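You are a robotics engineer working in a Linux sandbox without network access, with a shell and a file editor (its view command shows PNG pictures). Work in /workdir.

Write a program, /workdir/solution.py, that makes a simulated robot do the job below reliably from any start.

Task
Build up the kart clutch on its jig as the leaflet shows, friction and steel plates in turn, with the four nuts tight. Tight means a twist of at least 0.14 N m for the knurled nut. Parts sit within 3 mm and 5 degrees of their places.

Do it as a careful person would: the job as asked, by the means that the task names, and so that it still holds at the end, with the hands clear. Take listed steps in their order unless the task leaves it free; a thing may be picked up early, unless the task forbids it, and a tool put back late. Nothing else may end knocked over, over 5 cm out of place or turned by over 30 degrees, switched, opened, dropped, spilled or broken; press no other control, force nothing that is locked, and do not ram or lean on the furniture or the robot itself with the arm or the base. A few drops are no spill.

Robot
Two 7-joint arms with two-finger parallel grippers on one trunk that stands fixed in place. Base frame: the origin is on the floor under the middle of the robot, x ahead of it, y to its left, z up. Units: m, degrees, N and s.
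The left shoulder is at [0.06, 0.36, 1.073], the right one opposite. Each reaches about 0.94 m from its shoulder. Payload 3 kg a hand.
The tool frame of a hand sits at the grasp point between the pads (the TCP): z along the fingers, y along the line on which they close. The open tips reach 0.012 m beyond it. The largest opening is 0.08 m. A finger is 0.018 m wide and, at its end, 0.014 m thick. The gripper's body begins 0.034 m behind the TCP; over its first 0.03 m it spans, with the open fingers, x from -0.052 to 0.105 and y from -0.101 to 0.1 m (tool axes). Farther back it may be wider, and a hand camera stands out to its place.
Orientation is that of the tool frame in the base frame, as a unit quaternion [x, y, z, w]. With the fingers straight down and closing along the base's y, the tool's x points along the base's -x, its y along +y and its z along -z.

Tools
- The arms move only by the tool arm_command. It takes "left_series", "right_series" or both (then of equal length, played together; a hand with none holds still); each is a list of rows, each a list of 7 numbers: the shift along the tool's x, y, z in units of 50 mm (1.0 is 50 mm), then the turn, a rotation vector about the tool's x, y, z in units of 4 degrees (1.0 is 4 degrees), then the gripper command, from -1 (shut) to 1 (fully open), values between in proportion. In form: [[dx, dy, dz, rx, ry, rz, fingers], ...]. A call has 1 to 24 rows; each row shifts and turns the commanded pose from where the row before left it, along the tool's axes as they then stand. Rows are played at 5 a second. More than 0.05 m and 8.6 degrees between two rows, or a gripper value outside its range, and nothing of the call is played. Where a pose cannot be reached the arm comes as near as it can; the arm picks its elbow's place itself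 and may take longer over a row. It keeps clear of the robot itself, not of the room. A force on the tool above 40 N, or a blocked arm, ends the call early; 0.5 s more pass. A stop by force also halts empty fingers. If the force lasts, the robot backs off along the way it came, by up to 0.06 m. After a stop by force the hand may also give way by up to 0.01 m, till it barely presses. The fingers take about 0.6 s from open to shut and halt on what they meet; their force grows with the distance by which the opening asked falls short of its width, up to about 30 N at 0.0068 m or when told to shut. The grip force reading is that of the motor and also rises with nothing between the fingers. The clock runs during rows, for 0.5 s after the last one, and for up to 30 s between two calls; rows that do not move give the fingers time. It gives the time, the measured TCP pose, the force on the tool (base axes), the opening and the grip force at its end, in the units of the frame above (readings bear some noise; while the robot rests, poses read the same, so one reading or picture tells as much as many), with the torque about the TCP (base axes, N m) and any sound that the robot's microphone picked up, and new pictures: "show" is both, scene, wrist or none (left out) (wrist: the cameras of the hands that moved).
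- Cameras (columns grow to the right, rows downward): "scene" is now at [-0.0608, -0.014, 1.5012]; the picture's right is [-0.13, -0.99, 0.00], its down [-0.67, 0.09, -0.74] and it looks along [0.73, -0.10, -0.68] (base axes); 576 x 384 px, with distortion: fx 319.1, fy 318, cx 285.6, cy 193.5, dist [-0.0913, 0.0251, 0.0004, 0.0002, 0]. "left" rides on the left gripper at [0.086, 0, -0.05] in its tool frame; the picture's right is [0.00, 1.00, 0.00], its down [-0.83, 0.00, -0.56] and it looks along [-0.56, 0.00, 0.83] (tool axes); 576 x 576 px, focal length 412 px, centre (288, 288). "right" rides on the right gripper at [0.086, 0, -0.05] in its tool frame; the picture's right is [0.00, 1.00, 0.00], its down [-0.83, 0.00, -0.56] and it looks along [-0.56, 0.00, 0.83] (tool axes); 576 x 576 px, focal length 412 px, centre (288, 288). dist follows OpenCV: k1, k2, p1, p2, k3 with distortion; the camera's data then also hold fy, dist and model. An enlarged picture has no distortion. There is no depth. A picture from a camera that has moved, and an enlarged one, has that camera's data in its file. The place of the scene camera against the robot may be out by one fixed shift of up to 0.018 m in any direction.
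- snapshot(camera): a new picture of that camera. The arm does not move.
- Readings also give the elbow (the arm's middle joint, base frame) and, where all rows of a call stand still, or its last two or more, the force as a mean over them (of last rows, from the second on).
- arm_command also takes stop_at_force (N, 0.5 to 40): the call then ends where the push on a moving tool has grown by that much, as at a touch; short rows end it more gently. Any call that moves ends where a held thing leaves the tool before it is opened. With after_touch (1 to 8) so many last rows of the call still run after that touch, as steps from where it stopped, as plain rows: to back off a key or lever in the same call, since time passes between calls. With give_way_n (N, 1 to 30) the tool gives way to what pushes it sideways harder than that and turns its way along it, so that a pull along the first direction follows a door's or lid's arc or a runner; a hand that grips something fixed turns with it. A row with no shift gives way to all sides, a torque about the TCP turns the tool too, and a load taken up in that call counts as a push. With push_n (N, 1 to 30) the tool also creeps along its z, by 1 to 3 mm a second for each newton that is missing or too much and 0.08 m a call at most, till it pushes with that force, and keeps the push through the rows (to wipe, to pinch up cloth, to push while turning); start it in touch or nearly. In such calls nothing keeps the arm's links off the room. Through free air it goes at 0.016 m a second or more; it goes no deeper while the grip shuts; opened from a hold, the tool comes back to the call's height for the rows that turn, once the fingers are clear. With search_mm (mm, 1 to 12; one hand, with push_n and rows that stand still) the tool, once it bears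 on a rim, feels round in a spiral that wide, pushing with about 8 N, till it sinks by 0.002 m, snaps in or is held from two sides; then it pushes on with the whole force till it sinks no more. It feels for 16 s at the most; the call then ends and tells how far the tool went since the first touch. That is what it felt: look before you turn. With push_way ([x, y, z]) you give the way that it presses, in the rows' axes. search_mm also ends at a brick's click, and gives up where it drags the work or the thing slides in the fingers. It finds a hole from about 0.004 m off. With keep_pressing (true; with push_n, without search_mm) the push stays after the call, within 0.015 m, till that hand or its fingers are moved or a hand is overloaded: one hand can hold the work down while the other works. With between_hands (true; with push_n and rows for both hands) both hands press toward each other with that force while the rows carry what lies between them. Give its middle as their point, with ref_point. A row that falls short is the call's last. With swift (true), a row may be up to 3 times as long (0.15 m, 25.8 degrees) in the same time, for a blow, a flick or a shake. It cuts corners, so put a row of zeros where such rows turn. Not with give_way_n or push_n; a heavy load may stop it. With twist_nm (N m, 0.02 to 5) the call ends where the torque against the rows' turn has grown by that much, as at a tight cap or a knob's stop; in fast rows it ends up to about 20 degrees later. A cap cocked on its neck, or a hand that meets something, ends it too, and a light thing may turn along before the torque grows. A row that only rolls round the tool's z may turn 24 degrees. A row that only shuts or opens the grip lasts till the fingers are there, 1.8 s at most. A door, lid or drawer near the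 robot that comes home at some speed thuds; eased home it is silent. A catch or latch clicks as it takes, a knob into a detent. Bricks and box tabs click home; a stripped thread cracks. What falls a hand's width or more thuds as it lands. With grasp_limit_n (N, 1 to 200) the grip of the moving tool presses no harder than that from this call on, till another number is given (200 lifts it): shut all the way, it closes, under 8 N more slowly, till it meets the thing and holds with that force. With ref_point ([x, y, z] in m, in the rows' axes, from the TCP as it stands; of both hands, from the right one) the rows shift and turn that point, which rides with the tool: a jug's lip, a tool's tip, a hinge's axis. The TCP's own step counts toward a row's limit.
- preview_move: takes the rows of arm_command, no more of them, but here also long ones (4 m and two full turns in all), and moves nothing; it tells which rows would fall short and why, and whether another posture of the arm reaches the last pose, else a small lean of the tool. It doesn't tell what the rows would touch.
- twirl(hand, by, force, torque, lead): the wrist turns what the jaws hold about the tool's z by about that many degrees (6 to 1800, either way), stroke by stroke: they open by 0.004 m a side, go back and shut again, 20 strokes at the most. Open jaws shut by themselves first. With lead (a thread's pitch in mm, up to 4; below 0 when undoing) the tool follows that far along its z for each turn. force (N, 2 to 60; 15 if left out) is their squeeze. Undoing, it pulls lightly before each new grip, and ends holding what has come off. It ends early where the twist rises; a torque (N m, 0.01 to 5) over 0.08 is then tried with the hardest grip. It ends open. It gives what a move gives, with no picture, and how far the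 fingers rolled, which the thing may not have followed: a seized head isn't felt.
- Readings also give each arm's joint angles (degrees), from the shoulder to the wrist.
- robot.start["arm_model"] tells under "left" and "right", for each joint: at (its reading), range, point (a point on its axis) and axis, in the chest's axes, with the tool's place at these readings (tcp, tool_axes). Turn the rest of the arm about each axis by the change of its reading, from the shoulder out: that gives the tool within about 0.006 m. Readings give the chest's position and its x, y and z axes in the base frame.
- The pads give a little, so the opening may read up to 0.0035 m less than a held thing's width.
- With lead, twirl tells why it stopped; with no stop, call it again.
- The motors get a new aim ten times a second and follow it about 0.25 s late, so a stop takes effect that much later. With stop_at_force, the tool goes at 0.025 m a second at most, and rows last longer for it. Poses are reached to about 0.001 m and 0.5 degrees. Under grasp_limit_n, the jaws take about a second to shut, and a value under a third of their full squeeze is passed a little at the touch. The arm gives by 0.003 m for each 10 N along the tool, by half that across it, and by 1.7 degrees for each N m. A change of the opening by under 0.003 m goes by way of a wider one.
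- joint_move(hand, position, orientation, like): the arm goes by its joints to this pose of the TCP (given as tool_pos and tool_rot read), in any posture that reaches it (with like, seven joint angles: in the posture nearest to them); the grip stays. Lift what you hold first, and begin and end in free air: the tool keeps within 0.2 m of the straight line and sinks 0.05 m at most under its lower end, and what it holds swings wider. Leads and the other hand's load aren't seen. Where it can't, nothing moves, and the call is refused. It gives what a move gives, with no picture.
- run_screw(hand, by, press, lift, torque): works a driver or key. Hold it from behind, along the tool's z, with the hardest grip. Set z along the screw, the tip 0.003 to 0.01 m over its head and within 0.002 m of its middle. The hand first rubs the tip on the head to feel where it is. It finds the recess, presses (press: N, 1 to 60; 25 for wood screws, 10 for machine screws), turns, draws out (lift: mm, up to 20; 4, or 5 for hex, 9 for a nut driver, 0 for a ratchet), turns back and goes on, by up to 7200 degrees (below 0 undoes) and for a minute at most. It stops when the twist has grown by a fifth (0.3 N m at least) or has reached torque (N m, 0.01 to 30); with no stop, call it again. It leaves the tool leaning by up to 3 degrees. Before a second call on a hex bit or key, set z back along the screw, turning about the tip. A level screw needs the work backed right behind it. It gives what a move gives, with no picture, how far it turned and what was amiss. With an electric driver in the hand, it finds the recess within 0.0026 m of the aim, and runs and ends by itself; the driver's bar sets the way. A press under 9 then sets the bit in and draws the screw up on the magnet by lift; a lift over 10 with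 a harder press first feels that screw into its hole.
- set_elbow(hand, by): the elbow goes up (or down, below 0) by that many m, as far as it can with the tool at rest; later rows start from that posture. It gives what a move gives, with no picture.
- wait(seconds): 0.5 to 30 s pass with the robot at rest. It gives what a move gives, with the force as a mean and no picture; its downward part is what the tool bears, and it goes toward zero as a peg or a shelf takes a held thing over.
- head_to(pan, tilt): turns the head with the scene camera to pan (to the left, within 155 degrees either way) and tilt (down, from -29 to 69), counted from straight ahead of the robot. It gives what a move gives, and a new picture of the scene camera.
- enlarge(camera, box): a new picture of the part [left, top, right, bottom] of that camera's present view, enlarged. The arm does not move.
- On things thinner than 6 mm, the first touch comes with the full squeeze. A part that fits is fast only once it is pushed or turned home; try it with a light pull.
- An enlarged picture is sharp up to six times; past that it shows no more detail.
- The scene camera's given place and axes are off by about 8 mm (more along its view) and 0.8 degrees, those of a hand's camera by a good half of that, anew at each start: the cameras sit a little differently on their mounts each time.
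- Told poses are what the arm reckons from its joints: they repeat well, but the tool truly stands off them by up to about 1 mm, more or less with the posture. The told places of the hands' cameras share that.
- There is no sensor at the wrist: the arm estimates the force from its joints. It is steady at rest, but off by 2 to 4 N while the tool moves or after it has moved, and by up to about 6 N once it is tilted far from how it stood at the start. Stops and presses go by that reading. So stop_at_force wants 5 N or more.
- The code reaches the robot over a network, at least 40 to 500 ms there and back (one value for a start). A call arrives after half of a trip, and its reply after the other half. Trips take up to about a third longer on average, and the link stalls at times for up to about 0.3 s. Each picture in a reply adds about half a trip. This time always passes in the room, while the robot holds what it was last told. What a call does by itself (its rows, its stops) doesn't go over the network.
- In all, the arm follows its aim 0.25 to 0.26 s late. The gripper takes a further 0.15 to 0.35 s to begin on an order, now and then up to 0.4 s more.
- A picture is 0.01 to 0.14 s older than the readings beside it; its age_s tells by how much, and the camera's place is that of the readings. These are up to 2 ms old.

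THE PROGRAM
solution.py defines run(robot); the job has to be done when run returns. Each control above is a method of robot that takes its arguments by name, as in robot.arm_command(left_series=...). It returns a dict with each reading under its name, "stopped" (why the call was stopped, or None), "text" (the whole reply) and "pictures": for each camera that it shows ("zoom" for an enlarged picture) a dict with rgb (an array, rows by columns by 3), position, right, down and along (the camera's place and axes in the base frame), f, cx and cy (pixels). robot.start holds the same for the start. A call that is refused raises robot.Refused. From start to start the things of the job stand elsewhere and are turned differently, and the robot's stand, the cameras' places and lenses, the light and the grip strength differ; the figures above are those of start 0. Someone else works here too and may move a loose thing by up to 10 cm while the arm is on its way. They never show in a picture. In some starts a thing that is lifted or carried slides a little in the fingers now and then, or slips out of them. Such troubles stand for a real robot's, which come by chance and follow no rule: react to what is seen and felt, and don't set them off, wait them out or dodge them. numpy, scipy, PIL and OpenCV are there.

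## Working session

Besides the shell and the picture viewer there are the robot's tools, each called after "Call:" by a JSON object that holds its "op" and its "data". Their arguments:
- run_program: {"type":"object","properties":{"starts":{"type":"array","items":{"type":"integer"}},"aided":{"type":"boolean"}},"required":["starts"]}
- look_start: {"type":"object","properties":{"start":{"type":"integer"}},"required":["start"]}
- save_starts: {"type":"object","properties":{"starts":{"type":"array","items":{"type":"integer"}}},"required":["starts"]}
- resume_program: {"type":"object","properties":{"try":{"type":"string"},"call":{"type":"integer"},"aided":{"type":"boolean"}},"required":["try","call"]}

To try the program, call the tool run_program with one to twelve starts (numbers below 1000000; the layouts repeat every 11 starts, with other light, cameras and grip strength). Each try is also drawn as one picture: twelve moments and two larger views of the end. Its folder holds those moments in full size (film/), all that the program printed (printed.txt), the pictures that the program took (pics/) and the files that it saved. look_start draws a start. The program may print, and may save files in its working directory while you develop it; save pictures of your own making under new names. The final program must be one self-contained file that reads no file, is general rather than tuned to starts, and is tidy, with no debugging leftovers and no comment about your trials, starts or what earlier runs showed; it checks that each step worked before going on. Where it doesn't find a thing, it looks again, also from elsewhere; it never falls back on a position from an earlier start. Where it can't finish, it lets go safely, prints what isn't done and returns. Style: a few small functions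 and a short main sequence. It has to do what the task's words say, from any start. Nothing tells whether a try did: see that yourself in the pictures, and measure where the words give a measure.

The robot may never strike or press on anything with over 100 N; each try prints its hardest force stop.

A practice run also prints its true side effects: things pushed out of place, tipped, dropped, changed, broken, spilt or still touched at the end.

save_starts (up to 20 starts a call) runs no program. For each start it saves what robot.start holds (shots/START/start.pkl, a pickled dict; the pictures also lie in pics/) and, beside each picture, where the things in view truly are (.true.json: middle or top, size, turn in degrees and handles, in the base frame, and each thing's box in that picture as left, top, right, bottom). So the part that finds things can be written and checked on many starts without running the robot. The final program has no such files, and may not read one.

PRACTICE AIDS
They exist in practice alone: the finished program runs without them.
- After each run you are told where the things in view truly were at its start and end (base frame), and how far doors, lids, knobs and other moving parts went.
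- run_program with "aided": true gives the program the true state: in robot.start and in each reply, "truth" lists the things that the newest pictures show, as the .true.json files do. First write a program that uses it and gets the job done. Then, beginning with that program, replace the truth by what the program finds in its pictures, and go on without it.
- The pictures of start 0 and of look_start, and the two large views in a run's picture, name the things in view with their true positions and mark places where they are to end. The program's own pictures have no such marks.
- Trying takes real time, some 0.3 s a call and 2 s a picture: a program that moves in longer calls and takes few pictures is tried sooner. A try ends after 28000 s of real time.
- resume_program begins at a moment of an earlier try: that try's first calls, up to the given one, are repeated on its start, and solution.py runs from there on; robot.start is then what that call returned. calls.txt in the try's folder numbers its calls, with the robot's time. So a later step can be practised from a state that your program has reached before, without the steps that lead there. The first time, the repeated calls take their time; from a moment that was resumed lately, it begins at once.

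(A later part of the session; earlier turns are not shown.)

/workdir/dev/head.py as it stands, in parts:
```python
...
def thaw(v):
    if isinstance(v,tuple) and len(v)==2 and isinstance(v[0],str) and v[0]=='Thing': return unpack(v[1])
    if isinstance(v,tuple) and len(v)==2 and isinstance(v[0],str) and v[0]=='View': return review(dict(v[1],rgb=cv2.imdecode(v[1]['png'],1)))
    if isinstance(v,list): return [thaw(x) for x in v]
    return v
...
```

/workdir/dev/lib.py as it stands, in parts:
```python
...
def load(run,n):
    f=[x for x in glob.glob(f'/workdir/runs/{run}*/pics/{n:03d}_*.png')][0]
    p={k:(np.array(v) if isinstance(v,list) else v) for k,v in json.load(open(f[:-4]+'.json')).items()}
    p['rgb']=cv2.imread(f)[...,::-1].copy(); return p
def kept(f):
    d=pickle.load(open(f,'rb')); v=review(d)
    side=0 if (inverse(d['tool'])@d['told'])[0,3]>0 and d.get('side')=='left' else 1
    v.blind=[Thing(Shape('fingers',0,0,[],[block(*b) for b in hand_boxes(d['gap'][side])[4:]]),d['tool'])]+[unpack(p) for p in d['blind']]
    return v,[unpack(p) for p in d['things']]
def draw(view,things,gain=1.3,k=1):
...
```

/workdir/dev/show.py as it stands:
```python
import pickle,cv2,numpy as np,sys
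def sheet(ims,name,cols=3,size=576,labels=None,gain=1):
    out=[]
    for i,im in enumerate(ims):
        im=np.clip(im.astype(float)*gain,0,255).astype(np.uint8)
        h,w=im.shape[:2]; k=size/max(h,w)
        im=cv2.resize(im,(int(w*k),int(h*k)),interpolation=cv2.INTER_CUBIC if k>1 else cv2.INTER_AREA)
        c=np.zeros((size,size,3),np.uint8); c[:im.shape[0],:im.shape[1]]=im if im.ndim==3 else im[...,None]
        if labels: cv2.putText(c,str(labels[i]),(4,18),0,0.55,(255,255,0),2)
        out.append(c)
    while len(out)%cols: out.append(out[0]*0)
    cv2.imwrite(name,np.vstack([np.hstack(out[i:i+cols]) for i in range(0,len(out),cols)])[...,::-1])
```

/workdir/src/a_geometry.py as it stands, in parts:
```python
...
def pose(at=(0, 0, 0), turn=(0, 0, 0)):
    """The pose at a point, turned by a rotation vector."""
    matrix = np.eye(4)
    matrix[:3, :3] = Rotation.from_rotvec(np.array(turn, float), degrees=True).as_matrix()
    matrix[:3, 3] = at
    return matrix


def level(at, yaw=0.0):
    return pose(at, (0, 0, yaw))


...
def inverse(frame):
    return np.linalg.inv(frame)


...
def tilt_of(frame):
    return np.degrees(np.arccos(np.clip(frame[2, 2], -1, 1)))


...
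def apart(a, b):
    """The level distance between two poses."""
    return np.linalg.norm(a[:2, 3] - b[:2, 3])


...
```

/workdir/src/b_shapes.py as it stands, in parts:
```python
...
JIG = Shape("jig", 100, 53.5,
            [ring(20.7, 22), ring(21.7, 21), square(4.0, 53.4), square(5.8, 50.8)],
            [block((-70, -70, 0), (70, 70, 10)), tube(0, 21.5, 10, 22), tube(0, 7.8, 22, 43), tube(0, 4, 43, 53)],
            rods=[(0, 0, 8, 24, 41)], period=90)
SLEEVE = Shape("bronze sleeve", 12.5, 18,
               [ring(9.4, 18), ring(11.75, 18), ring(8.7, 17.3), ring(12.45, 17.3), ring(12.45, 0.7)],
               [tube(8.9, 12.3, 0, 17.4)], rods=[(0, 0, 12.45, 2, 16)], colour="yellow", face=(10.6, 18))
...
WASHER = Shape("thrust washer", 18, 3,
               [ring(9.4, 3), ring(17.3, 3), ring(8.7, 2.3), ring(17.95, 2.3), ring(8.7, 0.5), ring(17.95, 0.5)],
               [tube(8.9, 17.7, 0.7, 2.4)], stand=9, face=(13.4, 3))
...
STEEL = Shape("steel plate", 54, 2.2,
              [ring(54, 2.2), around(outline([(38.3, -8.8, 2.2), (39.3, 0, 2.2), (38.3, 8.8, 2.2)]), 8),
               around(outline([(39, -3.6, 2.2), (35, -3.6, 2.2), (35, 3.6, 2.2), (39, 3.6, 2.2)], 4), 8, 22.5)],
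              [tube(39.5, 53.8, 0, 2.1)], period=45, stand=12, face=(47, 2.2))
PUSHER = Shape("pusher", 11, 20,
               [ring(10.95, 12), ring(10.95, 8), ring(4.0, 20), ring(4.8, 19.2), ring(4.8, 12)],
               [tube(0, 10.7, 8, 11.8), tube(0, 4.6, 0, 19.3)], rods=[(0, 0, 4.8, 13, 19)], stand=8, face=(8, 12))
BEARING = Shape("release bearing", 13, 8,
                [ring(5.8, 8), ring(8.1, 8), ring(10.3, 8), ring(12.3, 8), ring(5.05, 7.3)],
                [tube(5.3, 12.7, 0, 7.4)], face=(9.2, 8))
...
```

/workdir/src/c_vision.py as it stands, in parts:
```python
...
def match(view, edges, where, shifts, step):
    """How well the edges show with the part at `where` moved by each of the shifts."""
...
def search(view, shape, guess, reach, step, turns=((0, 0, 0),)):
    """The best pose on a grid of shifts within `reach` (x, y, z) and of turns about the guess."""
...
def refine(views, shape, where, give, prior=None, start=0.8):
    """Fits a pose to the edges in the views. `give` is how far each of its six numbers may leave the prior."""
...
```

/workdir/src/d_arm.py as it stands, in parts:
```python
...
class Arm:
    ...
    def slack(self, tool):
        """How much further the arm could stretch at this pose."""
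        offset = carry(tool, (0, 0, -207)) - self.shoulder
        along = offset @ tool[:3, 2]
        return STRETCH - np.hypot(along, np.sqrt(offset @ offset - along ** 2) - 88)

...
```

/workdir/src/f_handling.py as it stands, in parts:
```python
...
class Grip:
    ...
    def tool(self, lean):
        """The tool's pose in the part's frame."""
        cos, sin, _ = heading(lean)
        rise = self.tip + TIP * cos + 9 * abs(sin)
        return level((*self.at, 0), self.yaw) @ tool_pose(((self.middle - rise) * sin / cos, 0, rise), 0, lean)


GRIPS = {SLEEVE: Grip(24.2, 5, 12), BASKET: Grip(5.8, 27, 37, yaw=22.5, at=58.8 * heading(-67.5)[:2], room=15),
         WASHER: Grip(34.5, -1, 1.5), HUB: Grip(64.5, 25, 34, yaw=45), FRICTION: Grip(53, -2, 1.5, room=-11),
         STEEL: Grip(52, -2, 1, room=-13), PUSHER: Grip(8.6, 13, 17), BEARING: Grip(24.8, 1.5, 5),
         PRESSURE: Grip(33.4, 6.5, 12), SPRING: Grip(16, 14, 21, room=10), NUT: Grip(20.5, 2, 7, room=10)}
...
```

View /workdir/tmp/a.png

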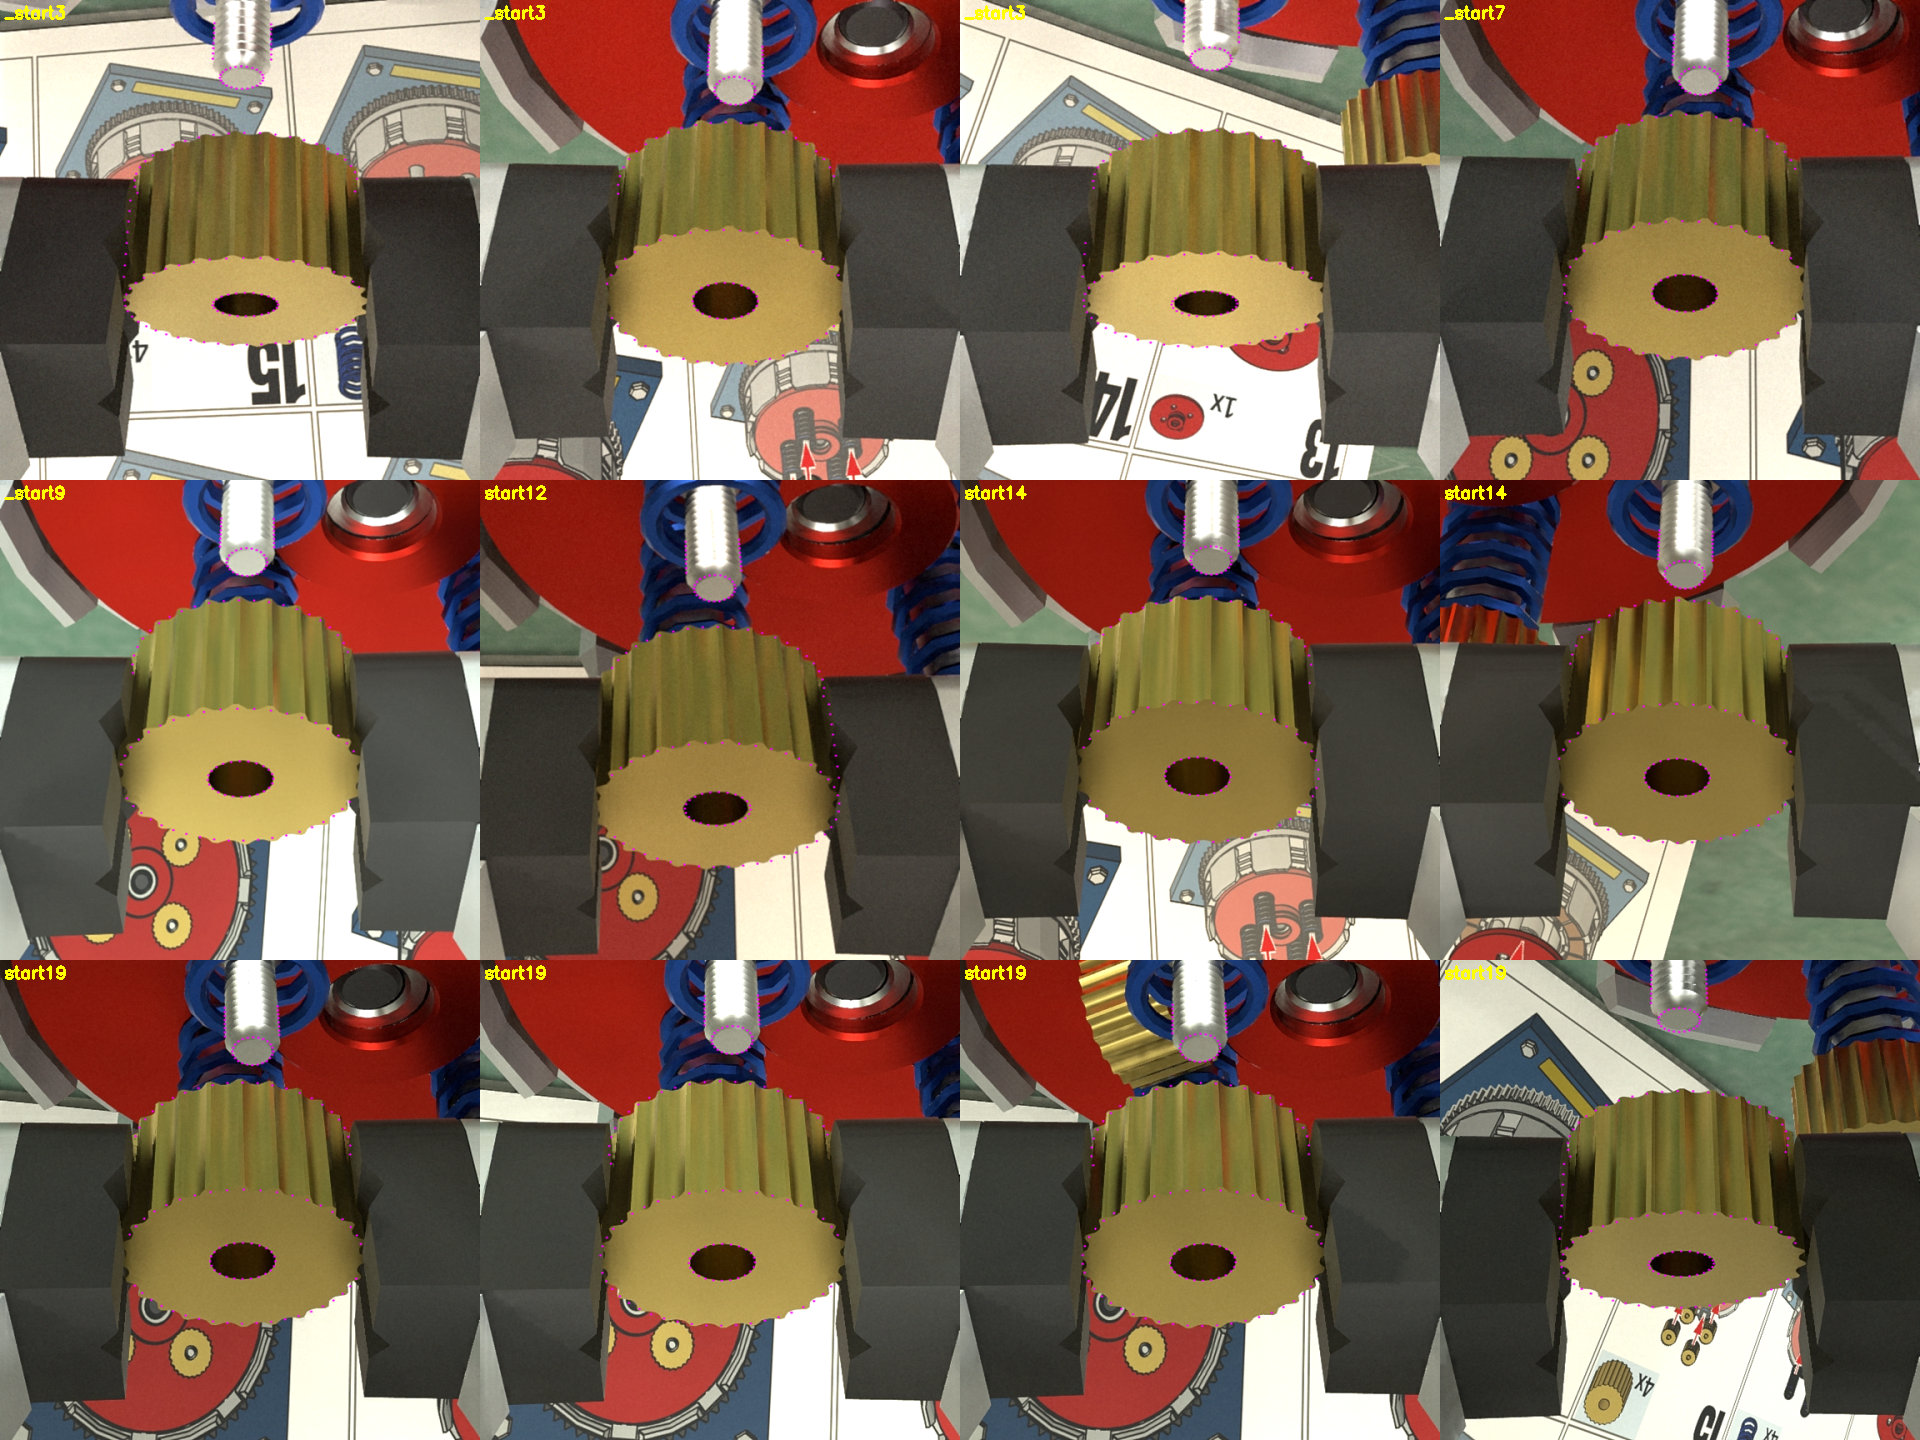

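```bash
cd /workdir && cat > dev/shaft.py <<'E'
import re
exec(open('/workdir/dev/lib.py').read())
ims=[];labs=[]
name=sys.argv[1]
for d in sorted(glob.glob('/workdir/runs/019*')+glob.glob('/workdir/runs/020*')):
    lines=open(d+'/printed.txt').read().split('\n'); ck=None
    for i,l in enumerate(lines):
        m=re.match(r'\[(\d+) (\d+)s w\d+\] (.*)',l)
        if not m: continue
        t=m.group(3)
        if t.startswith('CK'): ck=t.split()[1]
        if t.startswith('shut'): shut=re.findall(r'\[([^\]]*)\]',t)[0]
        if t.startswith('in hand '+name) and ck:
            st=pickle.load(open(f'{d}/ck_{ck}.pkl','rb'))['bench']; jig=thaw(st['jig']); built=thaw(st['built'])
            f=glob.glob(f'{d}/k{int(m.group(1)):04d}_*.pkl')[0]; v,(part,)=kept(f)
            if apart(part.pose,jig.pose)>10: continue
            dd=np.array(re.findall(r'\[([^\]]*)\]',t)[1].split(),float)
            free=refine([v],part.shape,part.pose,(3,3,3,2,2,0),start=0.5)
            v.blind+=[part]+built
            s=search(v,JIG,jig.pose,(2,2,0),0.25); r=refine([v],JIG,s,(2,2,0,0,0,0),start=0.5)
            low=[x for x in lines[i+1:i+5] if 'lowered' in x]; low=np.array(re.findall(r'\[([^\]]*)\]',low[0])[1].split(),float) if low else np.zeros(3)
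            e=r.pose[:3,3]-jig.pose[:3,3]; fr=free.pose[:3,3]-part.pose[:3,3]
            rel=low[:2]-e[:2]; rel2=rel+fr[:2]
            print(d[-7:],'shut',shut,'d',dd,'free',fr.round(2),'q',round(free.score,2),'shaft',e[:2].round(2),'q',round(r.score,2),'low',low,'rel',round(np.linalg.norm(rel),2),rel2.round(2),round(np.linalg.norm(rel2),2),'MISS' if low[2]>3 else '')
            if len(ims)<8 and (low[2]>1.5 or len(ims)<3): ims.append(draw(v,[free,r])); labs.append(d[-7:])
sheet(ims,'/workdir/tmp/a.png',4,480,labs)
E
python3 dev/shaft.py bronze; python3 dev/shaft.py thrust
```

```text
_start1 shut -0.15  0.06  0.28 d [ 0.05  0.1  -0.45] free [ 0.55  0.21 -0.2 ] q 0.68 shaft [-0.95 -0.58] q 0.22 low [-0.46  0.09 -0.25] rel 0.83 [1.05 0.88] 1.37 
_start3 shut 0.01 0.06 0.23 d [-0.15  0.55  0.22] free [-0.13  0.17  0.03] q 0.63 shaft [-0.22  0.03] q 0.21 low [-0.09  0.01 18.56] rel 0.13 [-0.01  0.15] 0.15 MISS
_start3 shut 0.01 0.06 0.23 d [-0.06 -0.17 -0.41] free [-0.39 -0.11  0.15] q 0.64 shaft [-0.22 -0.15] q 0.22 low [ 0.13 -0.09 -0.25] rel 0.35 [-0.04 -0.05] 0.06 
_start7 shut -0.35  0.67 -0.1  d [-0.01  0.27 -0.51] free [ 0.39  0.17 -0.16] q 0.65 shaft [-0.76 -0.13] q 0.22 low [ 0.78 -0.1  27.1 ] rel 1.54 [1.93 0.19] 1.94 MISS
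_start7 shut -0.35  0.67 -0.1  d [0.06 0.08 0.29] free [ 0.2   0.06 -0.09] q 0.63 shaft [-0.32  0.19] q 0.22 low [ 0.24 -0.12 -0.08] rel 0.64 [ 0.76 -0.25] 0.8 
_start9 shut  0.23 -0.16  0.1  d [-0.05  0.33  0.54] free [ 0.06  0.06 -0.03] q 0.78 shaft [-0.12 -0.11] q 0.27 low [0.2  0.02 0.44] rel 0.35 [0.38 0.19] 0.43 
start11 shut -0.08 -0.3   0.65 d [-0.16  0.54 -0.2 ] free [-0.88 -0.05  0.29] q 0.71 shaft [0.16 0.17] q 0.25 low [1.02 0.35 0.3 ] rel 0.88 [-0.02  0.13] 0.13 
start12 shut 0.15 0.11 0.29 d [ 0.08 -0.25 -0.16] free [-0.03 -0.06  0.01] q 0.61 shaft [-0.27  0.33] q 0.22 low [ 0.14  0.68 -0.05] rel 0.54 [0.37 0.29] 0.47 
start13 shut -0.04 -0.27 -0.22 d [-0.17  0.49 -0.12] free [-0.19  0.03  0.07] q 0.69 shaft [-0.33  0.23] q 0.23 low [0.14 0.22 0.18] rel 0.47 [0.27 0.02] 0.27 
start14 shut  0.32 -1.15  0.08 d [ 0.11 -0.25  0.02] free [ 0.2  -0.03 -0.08] q 0.75 shaft [-0.66 -0.09] q 0.22 low [ 0.08 -0.15 -0.28] rel 0.75 [ 0.94 -0.09] 0.95 
start15 shut -0.25 -0.06  0.03 d [-0.23  0.45 -0.48] free [-0.13  0.02  0.05] q 0.76 shaft [-0.43 -0.66] q 0.23 low [ 0.14 -0.08  0.22] rel 0.81 [0.44 0.6 ] 0.74 
start16 shut  0.51 -0.28 -0.02 d [ 0.14 -0.16 -0.07] free [ 0.29  0.04 -0.09] q 0.71 shaft [-0.36 -0.09] q 0.23 low [ 0.08 -0.31  0.23] rel 0.49 [ 0.72 -0.17] 0.74 
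start17 shut  0.54  0.02 -0.25 d [-0.07  0.29  0.16] free [ 0.    0.05 -0.01] q 0.63 shaft [0.09 0.67] q 0.17 low [-0.39  0.33  0.16] rel 0.59 [-0.48 -0.29] 0.56 
start18 shut 0.36 0.09 0.09 d [-0.12 -0.25  0.02] free [-0.39 -0.14  0.19] q 0.83 shaft [-0.27 -0.19] q 0.26 low [-0.06  0.52  0.02] rel 0.74 [-0.18  0.57] 0.59 
start19 shut  0.48 -0.18 -0.19 d [ 0.08 -0.09  0.16] free [ 0.1   0.01 -0.04] q 0.71 shaft [-0.18 -0.16] q 0.22 low [ 0.19 -0.23 -0.04] rel 0.37 [ 0.47 -0.06] 0.47 
start20 shut -0.05 -0.15 -0.39 d [ 0.1  -0.2   0.17] free [ 0.05 -0.01 -0.02] q 0.81 shaft [-0.74  0.01] q 0.24 low [0.12 0.14 0.18] rel 0.87 [0.91 0.11] 0.92 
start21 shut  0.47 -0.46  0.13 d [-0.11  0.43 -0.46] free [-1.42  0.25  0.57] q 0.68 shaft [-0.09 -0.33] q 0.21 low [-0.16  0.18 27.25] rel 0.51 [-1.48  0.75] 1.66 MISS
start21 shut  0.47 -0.46  0.13 d [-0.08  0.1   0.07] free [-1.04 -0.24  0.43] q 0.67 shaft [ 0.16 -0.13] q 0.19 low [ 0.9   0.22 18.7 ] rel 0.82 [-0.3   0.11] 0.32 MISS
start24 shut -0.3  -0.04  0.39 d [-0.08 -0.09 -0.27] free [-0.14 -0.06  0.07] q 0.81 shaft [ 0.19 -0.88] q 0.24 low [ 0.12 -0.19 -0.17] rel 0.7 [-0.22  0.63] 0.67 
_start1 shut  0.21 -0.17  0.08 d [ 0.01 -0.13  0.2 ] free [-0.02 -0.01  0.01] q 0.69 shaft [-0.45 -0.32] q 0.52 low [0.5  0.11 0.  ] rel 1.04 [0.93 0.42] 1.02 
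_start3 shut -0.13  0.74  2.17 d [-0.03  0.53  0.47] free [ 0.88  0.27 -0.49] q 0.7 shaft [-0.75  0.08] q 0.48 low [-0.18  0.15  1.68] rel 0.58 [1.46 0.34] 1.5 
_start7 shut -0.26 -0.44  1.2  d [-0.06  0.49  1.15] free [ 1.19  0.4  -0.65] q 0.71 shaft [-1.    0.15] q 0.45 low [-0.01  0.11 10.35] rel 1.0 [2.19 0.36] 2.22 MISS
_start7 shut -0.26 -0.44  1.2  d [ 0.06  0.23 -0.24] free [ 0.6   0.09 -0.34] q 0.68 shaft [-0.47  0.16] q 0.47 low [ 0.04 -0.21 10.35] rel 0.63 [ 1.11 -0.28] 1.14 MISS
_start9 shut 0.19 0.65 0.9  d [-0.16  0.33 -0.29] free [-0.16 -0.02  0.08] q 0.81 shaft [ 0.15 -0.04] q 0.59 low [ 0.79 -0.01 -0.19] rel 0.64 [0.48 0.01] 0.48 
start12 shut 0.7  0.15 0.69 d [ 0.28 -0.76  0.36] free [ 0.09 -0.04 -0.03] q 0.67 shaft [-0.15 -0.38] q 0.58 low [0.11 0.61 0.15] rel 1.02 [0.34 0.95] 1.01 
start13 shut  0.23 -0.67  0.38 d [-0.05  0.35 -0.11] free [ 0.11  0.05 -0.06] q 0.77 shaft [-0.09  0.03] q 0.53 low [ 0.52 -0.29 -0.31] rel 0.69 [ 0.73 -0.27] 0.78 
start14 shut -0.33 -0.06  0.89 d [ 0.16 -0.25  0.66] free [ 1.25  0.26 -0.7 ] q 0.78 shaft [-0.07  0.01] q 0.62 low [-0.24  0.51 10.09] rel 0.53 [1.08 0.76] 1.32 MISS
start14 shut -0.33 -0.06  0.89 d [ 0.12 -0.07 -0.02] free [ 1.09  0.28 -0.67] q 0.77 shaft [-0.2 -0.1] q 0.62 low [-0.06 -0.02 10.12] rel 0.16 [1.22 0.36] 1.28 MISS
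start15 shut -0.03 -0.01 -0.06 d [-0.13  0.14 -0.87] free [ 0.04  0.05 -0.02] q 0.51 shaft [-0.15 -0.14] q 0.61 low [0. 0. 0.] rel 0.21 [0.19 0.19] 0.27 
start16 shut  0.23 -0.25  0.75 d [-0.08  0.03 -0.38] free [-0.26 -0.05  0.12] q 0.76 shaft [-1.01  0.04] q 0.57 low [-0.01  0.26 -0.38] rel 1.03 [0.75 0.17] 0.77 
start17 shut -0.59  0.45  0.95 d [0.05 0.09 1.29] free [ 1.66  0.4  -1.  ] q 0.68 shaft [-0.24  0.32] q 0.41 low [ 0.22  0.55 10.82] rel 0.51 [2.12 0.63] 2.21 MISS
start17 shut -0.59  0.45  0.95 d [-0.02  0.07 -0.99] free [ 0.1   0.04 -0.06] q 0.4 shaft [-0.33  0.33] q 0.37 low [0. 0. 0.] rel 0.47 [ 0.43 -0.29] 0.52 
start19 shut 0.46 0.32 0.91 d [0.01 0.34 1.15] free [ 1.74  0.45 -0.94] q 0.75 shaft [-0.39  0.07] q 0.59 low [-0.02  0.09  9.97] rel 0.37 [2.11 0.47] 2.16 MISS
start19 shut 0.46 0.32 0.91 d [ 0.12 -0.25  3.66] free [ 0.14 -0.08 -0.06] q 0.41 shaft [-0.13  0.01] q 0.58 low [-0.44 -0.45 11.13] rel 0.55 [-0.17 -0.54] 0.57 MISS
start20 shut -0.04  0.45  0.51 d [ 0.24 -0.67 -0.22] free [ 0.08 -0.01 -0.05] q 0.84 shaft [ 0.02 -0.05] q 0.6 low [ 0.26  0.4  -0.02] rel 0.51 [0.32 0.44] 0.55 
start21 shut 0.59 0.18 2.13 d [-0.04  0.53  0.81] free [ 0.47  0.18 -0.28] q 0.72 shaft [ 0.31 -0.07] q 0.51 low [ 0.31 -0.08  0.92] rel 0.01 [0.46 0.17] 0.49 
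start24 shut -0.22 -0.04  1.39 d [ 0.03 -0.03 -0.18] free [ 0.06  0.02 -0.04] q 0.81 shaft [ 0.13 -0.27] q 0.64 low [-0.09 -0.1  -0.28] rel 0.28 [-0.16  0.19] 0.25 
```

View /workdir/tmp/a.png

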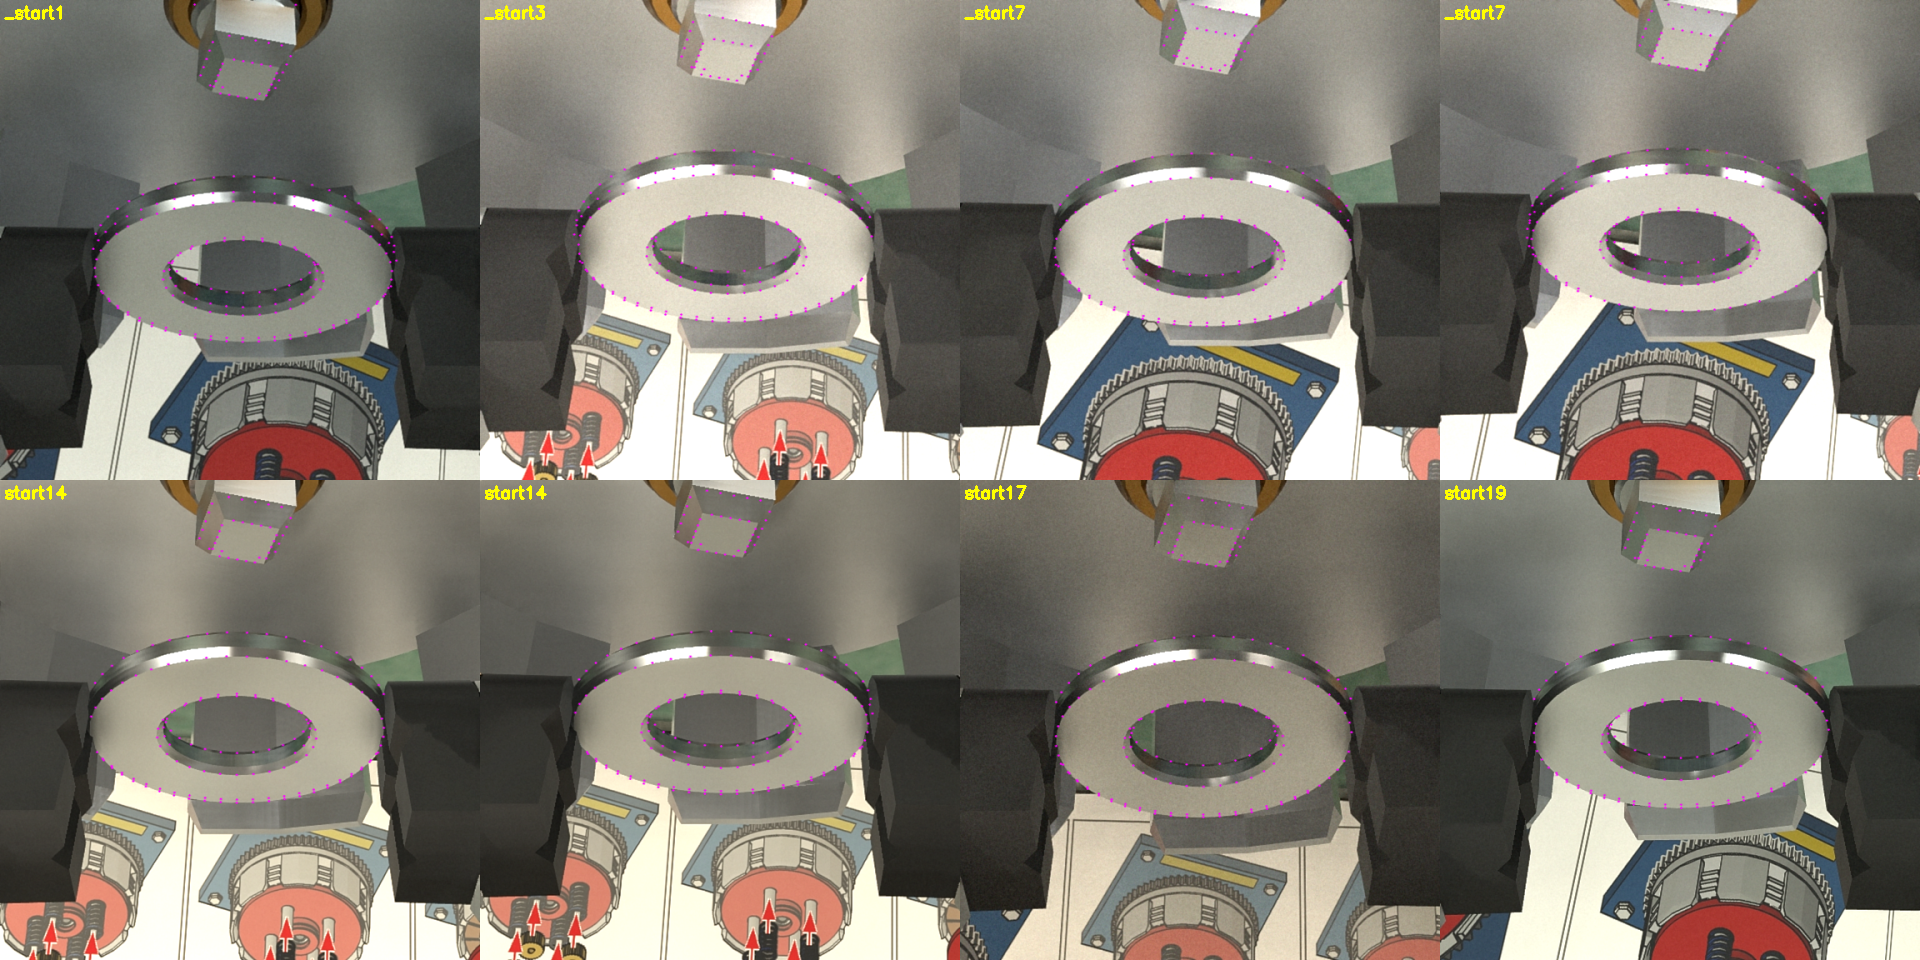

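```bash
cd /workdir && cat > dev/freefit.py <<'E'
import re,collections
exec(open('/workdir/dev/lib.py').read())
res=collections.defaultdict(list)
for d in sorted(glob.glob('/workdir/runs/019*')+glob.glob('/workdir/runs/020*')):
    for l in open(d+'/printed.txt'):
        m=re.match(r'\[(\d+) (\d+)s w\d+\] (.*)',l)
        if not m: continue
        t=m.group(3)
        kind='hand' if t.startswith('in hand') else 'hover' if t.startswith('hover') else None
        if not kind: continue
        if 'start15' in d or 'start18' in d: continue
        f=glob.glob(f'{d}/k{int(m.group(1)):04d}_*.pkl')[0]; v,(part,)=kept(f)
        if part.score<0.42: continue
        free=refine([v],part.shape,part.pose,(3,3,3,3,3,2*bool(part.shape.period)),start=0.5)
        ray=part.pose[:3,3]-v.eye; ray/=np.linalg.norm(ray)
        res[kind,part.shape.name].append([(free.pose[:3,3]-part.pose[:3,3])@ray, tilt_of(free.pose@inverse(part.pose)), free.score-part.score])
for k in sorted(res):
    a=np.array(res[k]); print(k,len(a),'depth mean %.2f sd %.2f max %.2f'%(a[:,0].mean(),a[:,0].std(),np.abs(a[:,0]).max()),'tilt mean %.2f max %.2f'%(a[:,1].mean(),a[:,1].max()),'dq mean %.3f max %.3f'%(a[:,2].mean(),a[:,2].max()))
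E
time python3 dev/freefit.py
cat > /tmp/t.py <<'E'
exec(open('/workdir/dev/lib.py').read())
st=pickle.load(open('/workdir/runs/020_start12/ck_2.pkl','rb'))
a=Arm.__new__(Arm); vars(a).update(st['arms']['right'])
for shape,z in ((SLEEVE,22),(WASHER,40),(PUSHER,52.8),(BEARING,65),(STEEL,63.5)):
  for lean in (0,4,7):
    print(shape.name,lean,[round(a.slack(level((835,-170,740+z),yaw)@GRIPS[shape].tool(lean))) for yaw in (-60,0,15,60)])
E
python3 /tmp/t.py; for d in runs/020_start1[1-9]; do python3 -c "
import pickle,sys
print(pickle.load(open('$d/ck_0.pkl','rb'))['arms']['right']['shoulder'])"; done
```

```text
('hand', 'bronze sleeve') 19 depth mean -0.10 sd 0.51 max 1.38 tilt mean 0.23 max 1.17 dq mean 0.005 max 0.097
('hand', 'clutch basket') 14 depth mean 0.02 sd 0.20 max 0.36 tilt mean 0.16 max 0.31 dq mean -0.007 max 0.003
('hand', 'clutch hub') 15 depth mean 0.01 sd 0.08 max 0.19 tilt mean 0.09 max 0.33 dq mean 0.002 max 0.032
('hand', 'clutch spring') 47 depth mean -0.12 sd 0.34 max 0.67 tilt mean 0.42 max 0.86 dq mean 0.008 max 0.052
('hand', 'friction plate') 50 depth mean -0.07 sd 0.14 max 0.48 tilt mean 0.04 max 0.14 dq mean -0.023 max 0.024
('hand', 'knurled nut') 53 depth mean 0.31 sd 0.39 max 1.04 tilt mean 0.35 max 0.79 dq mean -0.015 max 0.020
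('hand', 'pressure plate') 20 depth mean -0.04 sd 0.50 max 2.11 tilt mean 0.06 max 0.28 dq mean 0.001 max 0.132
('hand', 'pusher') 11 depth mean -0.10 sd 0.24 max 0.52 tilt mean 0.54 max 1.17 dq mean 0.003 max 0.022
('hand', 'release bearing') 20 depth mean 0.21 sd 0.30 max 0.77 tilt mean 0.18 max 0.39 dq mean -0.000 max 0.002
('hand', 'steel plate') 24 depth mean 0.08 sd 0.15 max 0.42 tilt mean 0.05 max 0.16 dq mean -0.002 max 0.011
('hand', 'thrust washer') 15 depth mean 0.70 sd 0.78 max 2.09 tilt mean 0.26 max 0.79 dq mean 0.008 max 0.054
('hover', 'bronze sleeve') 18 depth mean -0.05 sd 0.33 max 0.69 tilt mean 0.15 max 0.29 dq mean 0.001 max 0.006
('hover', 'clutch basket') 14 depth mean 0.08 sd 0.13 max 0.27 tilt mean 0.22 max 0.38 dq mean 0.002 max 0.009
('hover', 'clutch hub') 15 depth mean 0.09 sd 0.17 max 0.35 tilt mean 0.12 max 0.20 dq mean 0.000 max 0.007
('hover', 'clutch spring') 47 depth mean -0.27 sd 0.39 max 0.77 tilt mean 0.33 max 0.69 dq mean -0.001 max 0.003
('hover', 'friction plate') 51 depth mean -0.10 sd 0.25 max 0.53 tilt mean 0.12 max 0.62 dq mean -0.007 max 0.019
('hover', 'knurled nut') 44 depth mean -0.25 sd 0.37 max 0.89 tilt mean 1.05 max 1.54 dq mean -0.025 max 0.017
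('hover', 'pressure plate') 22 depth mean 0.18 sd 0.75 max 2.79 tilt mean 0.17 max 0.32 dq mean 0.013 max 0.200
('hover', 'pusher') 11 depth mean 0.07 sd 0.18 max 0.36 tilt mean 0.11 max 0.21 dq mean -0.000 max 0.001
('hover', 'release bearing') 20 depth mean 0.33 sd 0.24 max 0.73 tilt mean 0.11 max 0.23 dq mean -0.000 max 0.002
('hover', 'steel plate') 24 depth mean 0.20 sd 0.19 max 0.54 tilt mean 0.11 max 0.19 dq mean 0.000 max 0.006
('hover', 'thrust washer') 13 depth mean -0.12 sd 0.21 max 0.45 tilt mean 0.19 max 0.29 dq mean -0.000 max 0.001
bronze sleeve 0 [-3, -3, -3, -3]
bronze sleeve 4 [0, 10, 10, 6]
bronze sleeve 7 [3, 20, 20, 13]
thrust washer 0 [-2, -2, -2, -2]
thrust washer 4 [2, 12, 12, 8]
thrust washer 7 [5, 22, 22, 15]
pusher 0 [0, 0, 0, 0]
pusher 4 [4, 14, 15, 10]
pusher 7 [7, 24, 25, 17]
release bearing 0 [0, 0, 0, 0]
release bearing 4 [4, 14, 15, 10]
release bearing 7 [7, 24, 25, 17]
steel plate 0 [0, 0, 0, 0]
steel plate 4 [4, 14, 14, 10]
steel plate 7 [7, 24, 25, 17]
[  60.  -360.1 1073. ]
[  59.9 -360.2 1073. ]
[  60.1 -360.  1072.9]
[  59.9 -360.  1073.1]
[  60.1 -360.  1073.1]
[  60. -360. 1073.]
[  60.1 -360.1 1073. ]
[  60.1 -360.2 1072.9]
[  59.9 -360.1 1073.1]
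real	0m54.295s
user	0m51.686s
sys	0m1.548s
```

```bash
cd /workdir && cat > /tmp/t.py <<'E'
exec(open('/workdir/dev/lib.py').read())
fs=['020_start15/k0093_010','020_start15/k0110_013','020_start15/k0116_014','020_start15/k0132_017','020_start18/k0119_*']
fs=[glob.glob(f'/workdir/runs/{f}.pkl')[0] for f in fs]
for f in sorted(glob.glob('/workdir/runs/020_start12/k*.pkl')):
    d=pickle.load(open(f,'rb'))
    if d['things'][0][0]=='pusher': fs.append(f)
ims=[np.clip(kept(f)[0].rgb*1.3,0,255).astype(np.uint8) for f in fs]
sheet(ims,'/workdir/tmp/a.png',4,480,[f[-22:] for f in fs])
E
python3 /tmp/t.py; cat dev/show.py; python3 - <<'E'
import json
t=json.load(open('/workdir/'+__import__('glob').glob('shots/0/pics/*scene*.true.json',root_dir='/workdir')[0]))
t=t['things'] if isinstance(t,dict) else t
for x in t: print({k:v for k,v in x.items() if k not in('box',)})
E
```

```text
import pickle,cv2,numpy as np,sys
def sheet(ims,name,cols=3,size=576,labels=None,gain=1):
    out=[]
    for i,im in enumerate(ims):
        im=np.clip(im.astype(float)*gain,0,255).astype(np.uint8)
        h,w=im.shape[:2]; k=size/max(h,w)
        im=cv2.resize(im,(int(w*k),int(h*k)),interpolation=cv2.INTER_CUBIC if k>1 else cv2.INTER_AREA)
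        c=np.zeros((size,size,3),np.uint8); c[:im.shape[0],:im.shape[1]]=im if im.ndim==3 else im[...,None]
        if labels: cv2.putText(c,str(labels[i]),(4,18),0,0.55,(255,255,0),2)
        out.append(c)
    while len(out)%cols: out.append(out[0]*0)
    cv2.imwrite(name,np.vstack([np.hstack(out[i:i+cols]) for i in range(0,len(out),cols)])[...,::-1])
{'name': 'bronze sleeve', 'centre': [0.738, -0.082, 0.749], 'size': [0.025, 0.025, 0.018], 'yaw': -93.0, 'tilt': 0, 'foot_top_z': [0.74, 0.758]}
{'name': 'clutch basket', 'centre': [0.856, -0.331, 0.763], 'size': [0.126, 0.126, 0.047], 'yaw': -112.0, 'tilt': 0, 'foot_top_z': [0.74, 0.787]}
{'name': 'thrust washer', 'centre': [0.723, -0.243, 0.75], 'size': [0.036, 0.036, 0.003], 'yaw': -93.0, 'tilt': 0, 'foot_top_z': [0.749, 0.752]}
{'name': 'clutch hub', 'centre': [0.95, -0.494, 0.77], 'size': [0.108, 0.108, 0.06], 'yaw': -79.0, 'tilt': 0, 'foot_top_z': [0.74, 0.8]}
{'name': 'friction plate', 'centre': [0.659, 0.035, 0.754], 'size': [0.12, 0.12, 0.004], 'yaw': -95.0, 'tilt': 0, 'foot_top_z': [0.752, 0.755]}
{'name': 'steel plate', 'centre': [0.688, -0.361, 0.753], 'size': [0.108, 0.108, 0.002], 'yaw': -80.0, 'tilt': 0, 'foot_top_z': [0.752, 0.754]}
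{'name': 'friction plate', 'centre': [0.672, 0.195, 0.754], 'size': [0.12, 0.12, 0.004], 'yaw': -95.0, 'tilt': 0, 'foot_top_z': [0.752, 0.755]}
{'name': 'steel plate', 'centre': [0.715, -0.519, 0.753], 'size': [0.108, 0.108, 0.002], 'yaw': -80.0, 'tilt': 0, 'foot_top_z': [0.752, 0.754]}
{'name': 'friction plate', 'centre': [0.83, 0.15, 0.754], 'size': [0.12, 0.12, 0.004], 'yaw': -79.0, 'tilt': 0, 'foot_top_z': [0.752, 0.755]}
{'name': 'pusher', 'centre': [0.724, -0.129, 0.758], 'size': [0.022, 0.022, 0.02], 'yaw': -91.0, 'tilt': 0, 'foot_top_z': [0.748, 0.768]}
{'name': 'release bearing', 'centre': [0.717, -0.178, 0.744], 'size': [0.026, 0.026, 0.008], 'yaw': -101.0, 'tilt': 0, 'foot_top_z': [0.74, 0.748]}
{'name': 'pressure plate', 'centre': [0.862, -0.007, 0.76], 'size': [0.108, 0.108, 0.016], 'yaw': -79.0, 'tilt': 0, 'foot_top_z': [0.752, 0.768]}
{'name': 'clutch spring', 'centre': [0.667, -0.059, 0.754], 'size': [0.017, 0.017, 0.028], 'yaw': -96.0, 'tilt': 0, 'foot_top_z': [0.74, 0.768]}
{'name': 'clutch spring', 'centre': [0.68, -0.131, 0.754], 'size': [0.017, 0.017, 0.028], 'yaw': -96.0, 'tilt': 0, 'foot_top_z': [0.74, 0.768]}
{'name': 'clutch spring', 'centre': [0.655, -0.199, 0.754], 'size': [0.017, 0.017, 0.028], 'yaw': -80.0, 'tilt': 0, 'foot_top_z': [0.74, 0.768]}
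{'name': 'clutch spring', 'centre': [0.656, -0.252, 0.754], 'size': [0.017, 0.017, 0.028], 'yaw': -100.0, 'tilt': 0, 'foot_top_z': [0.74, 0.768]}
```

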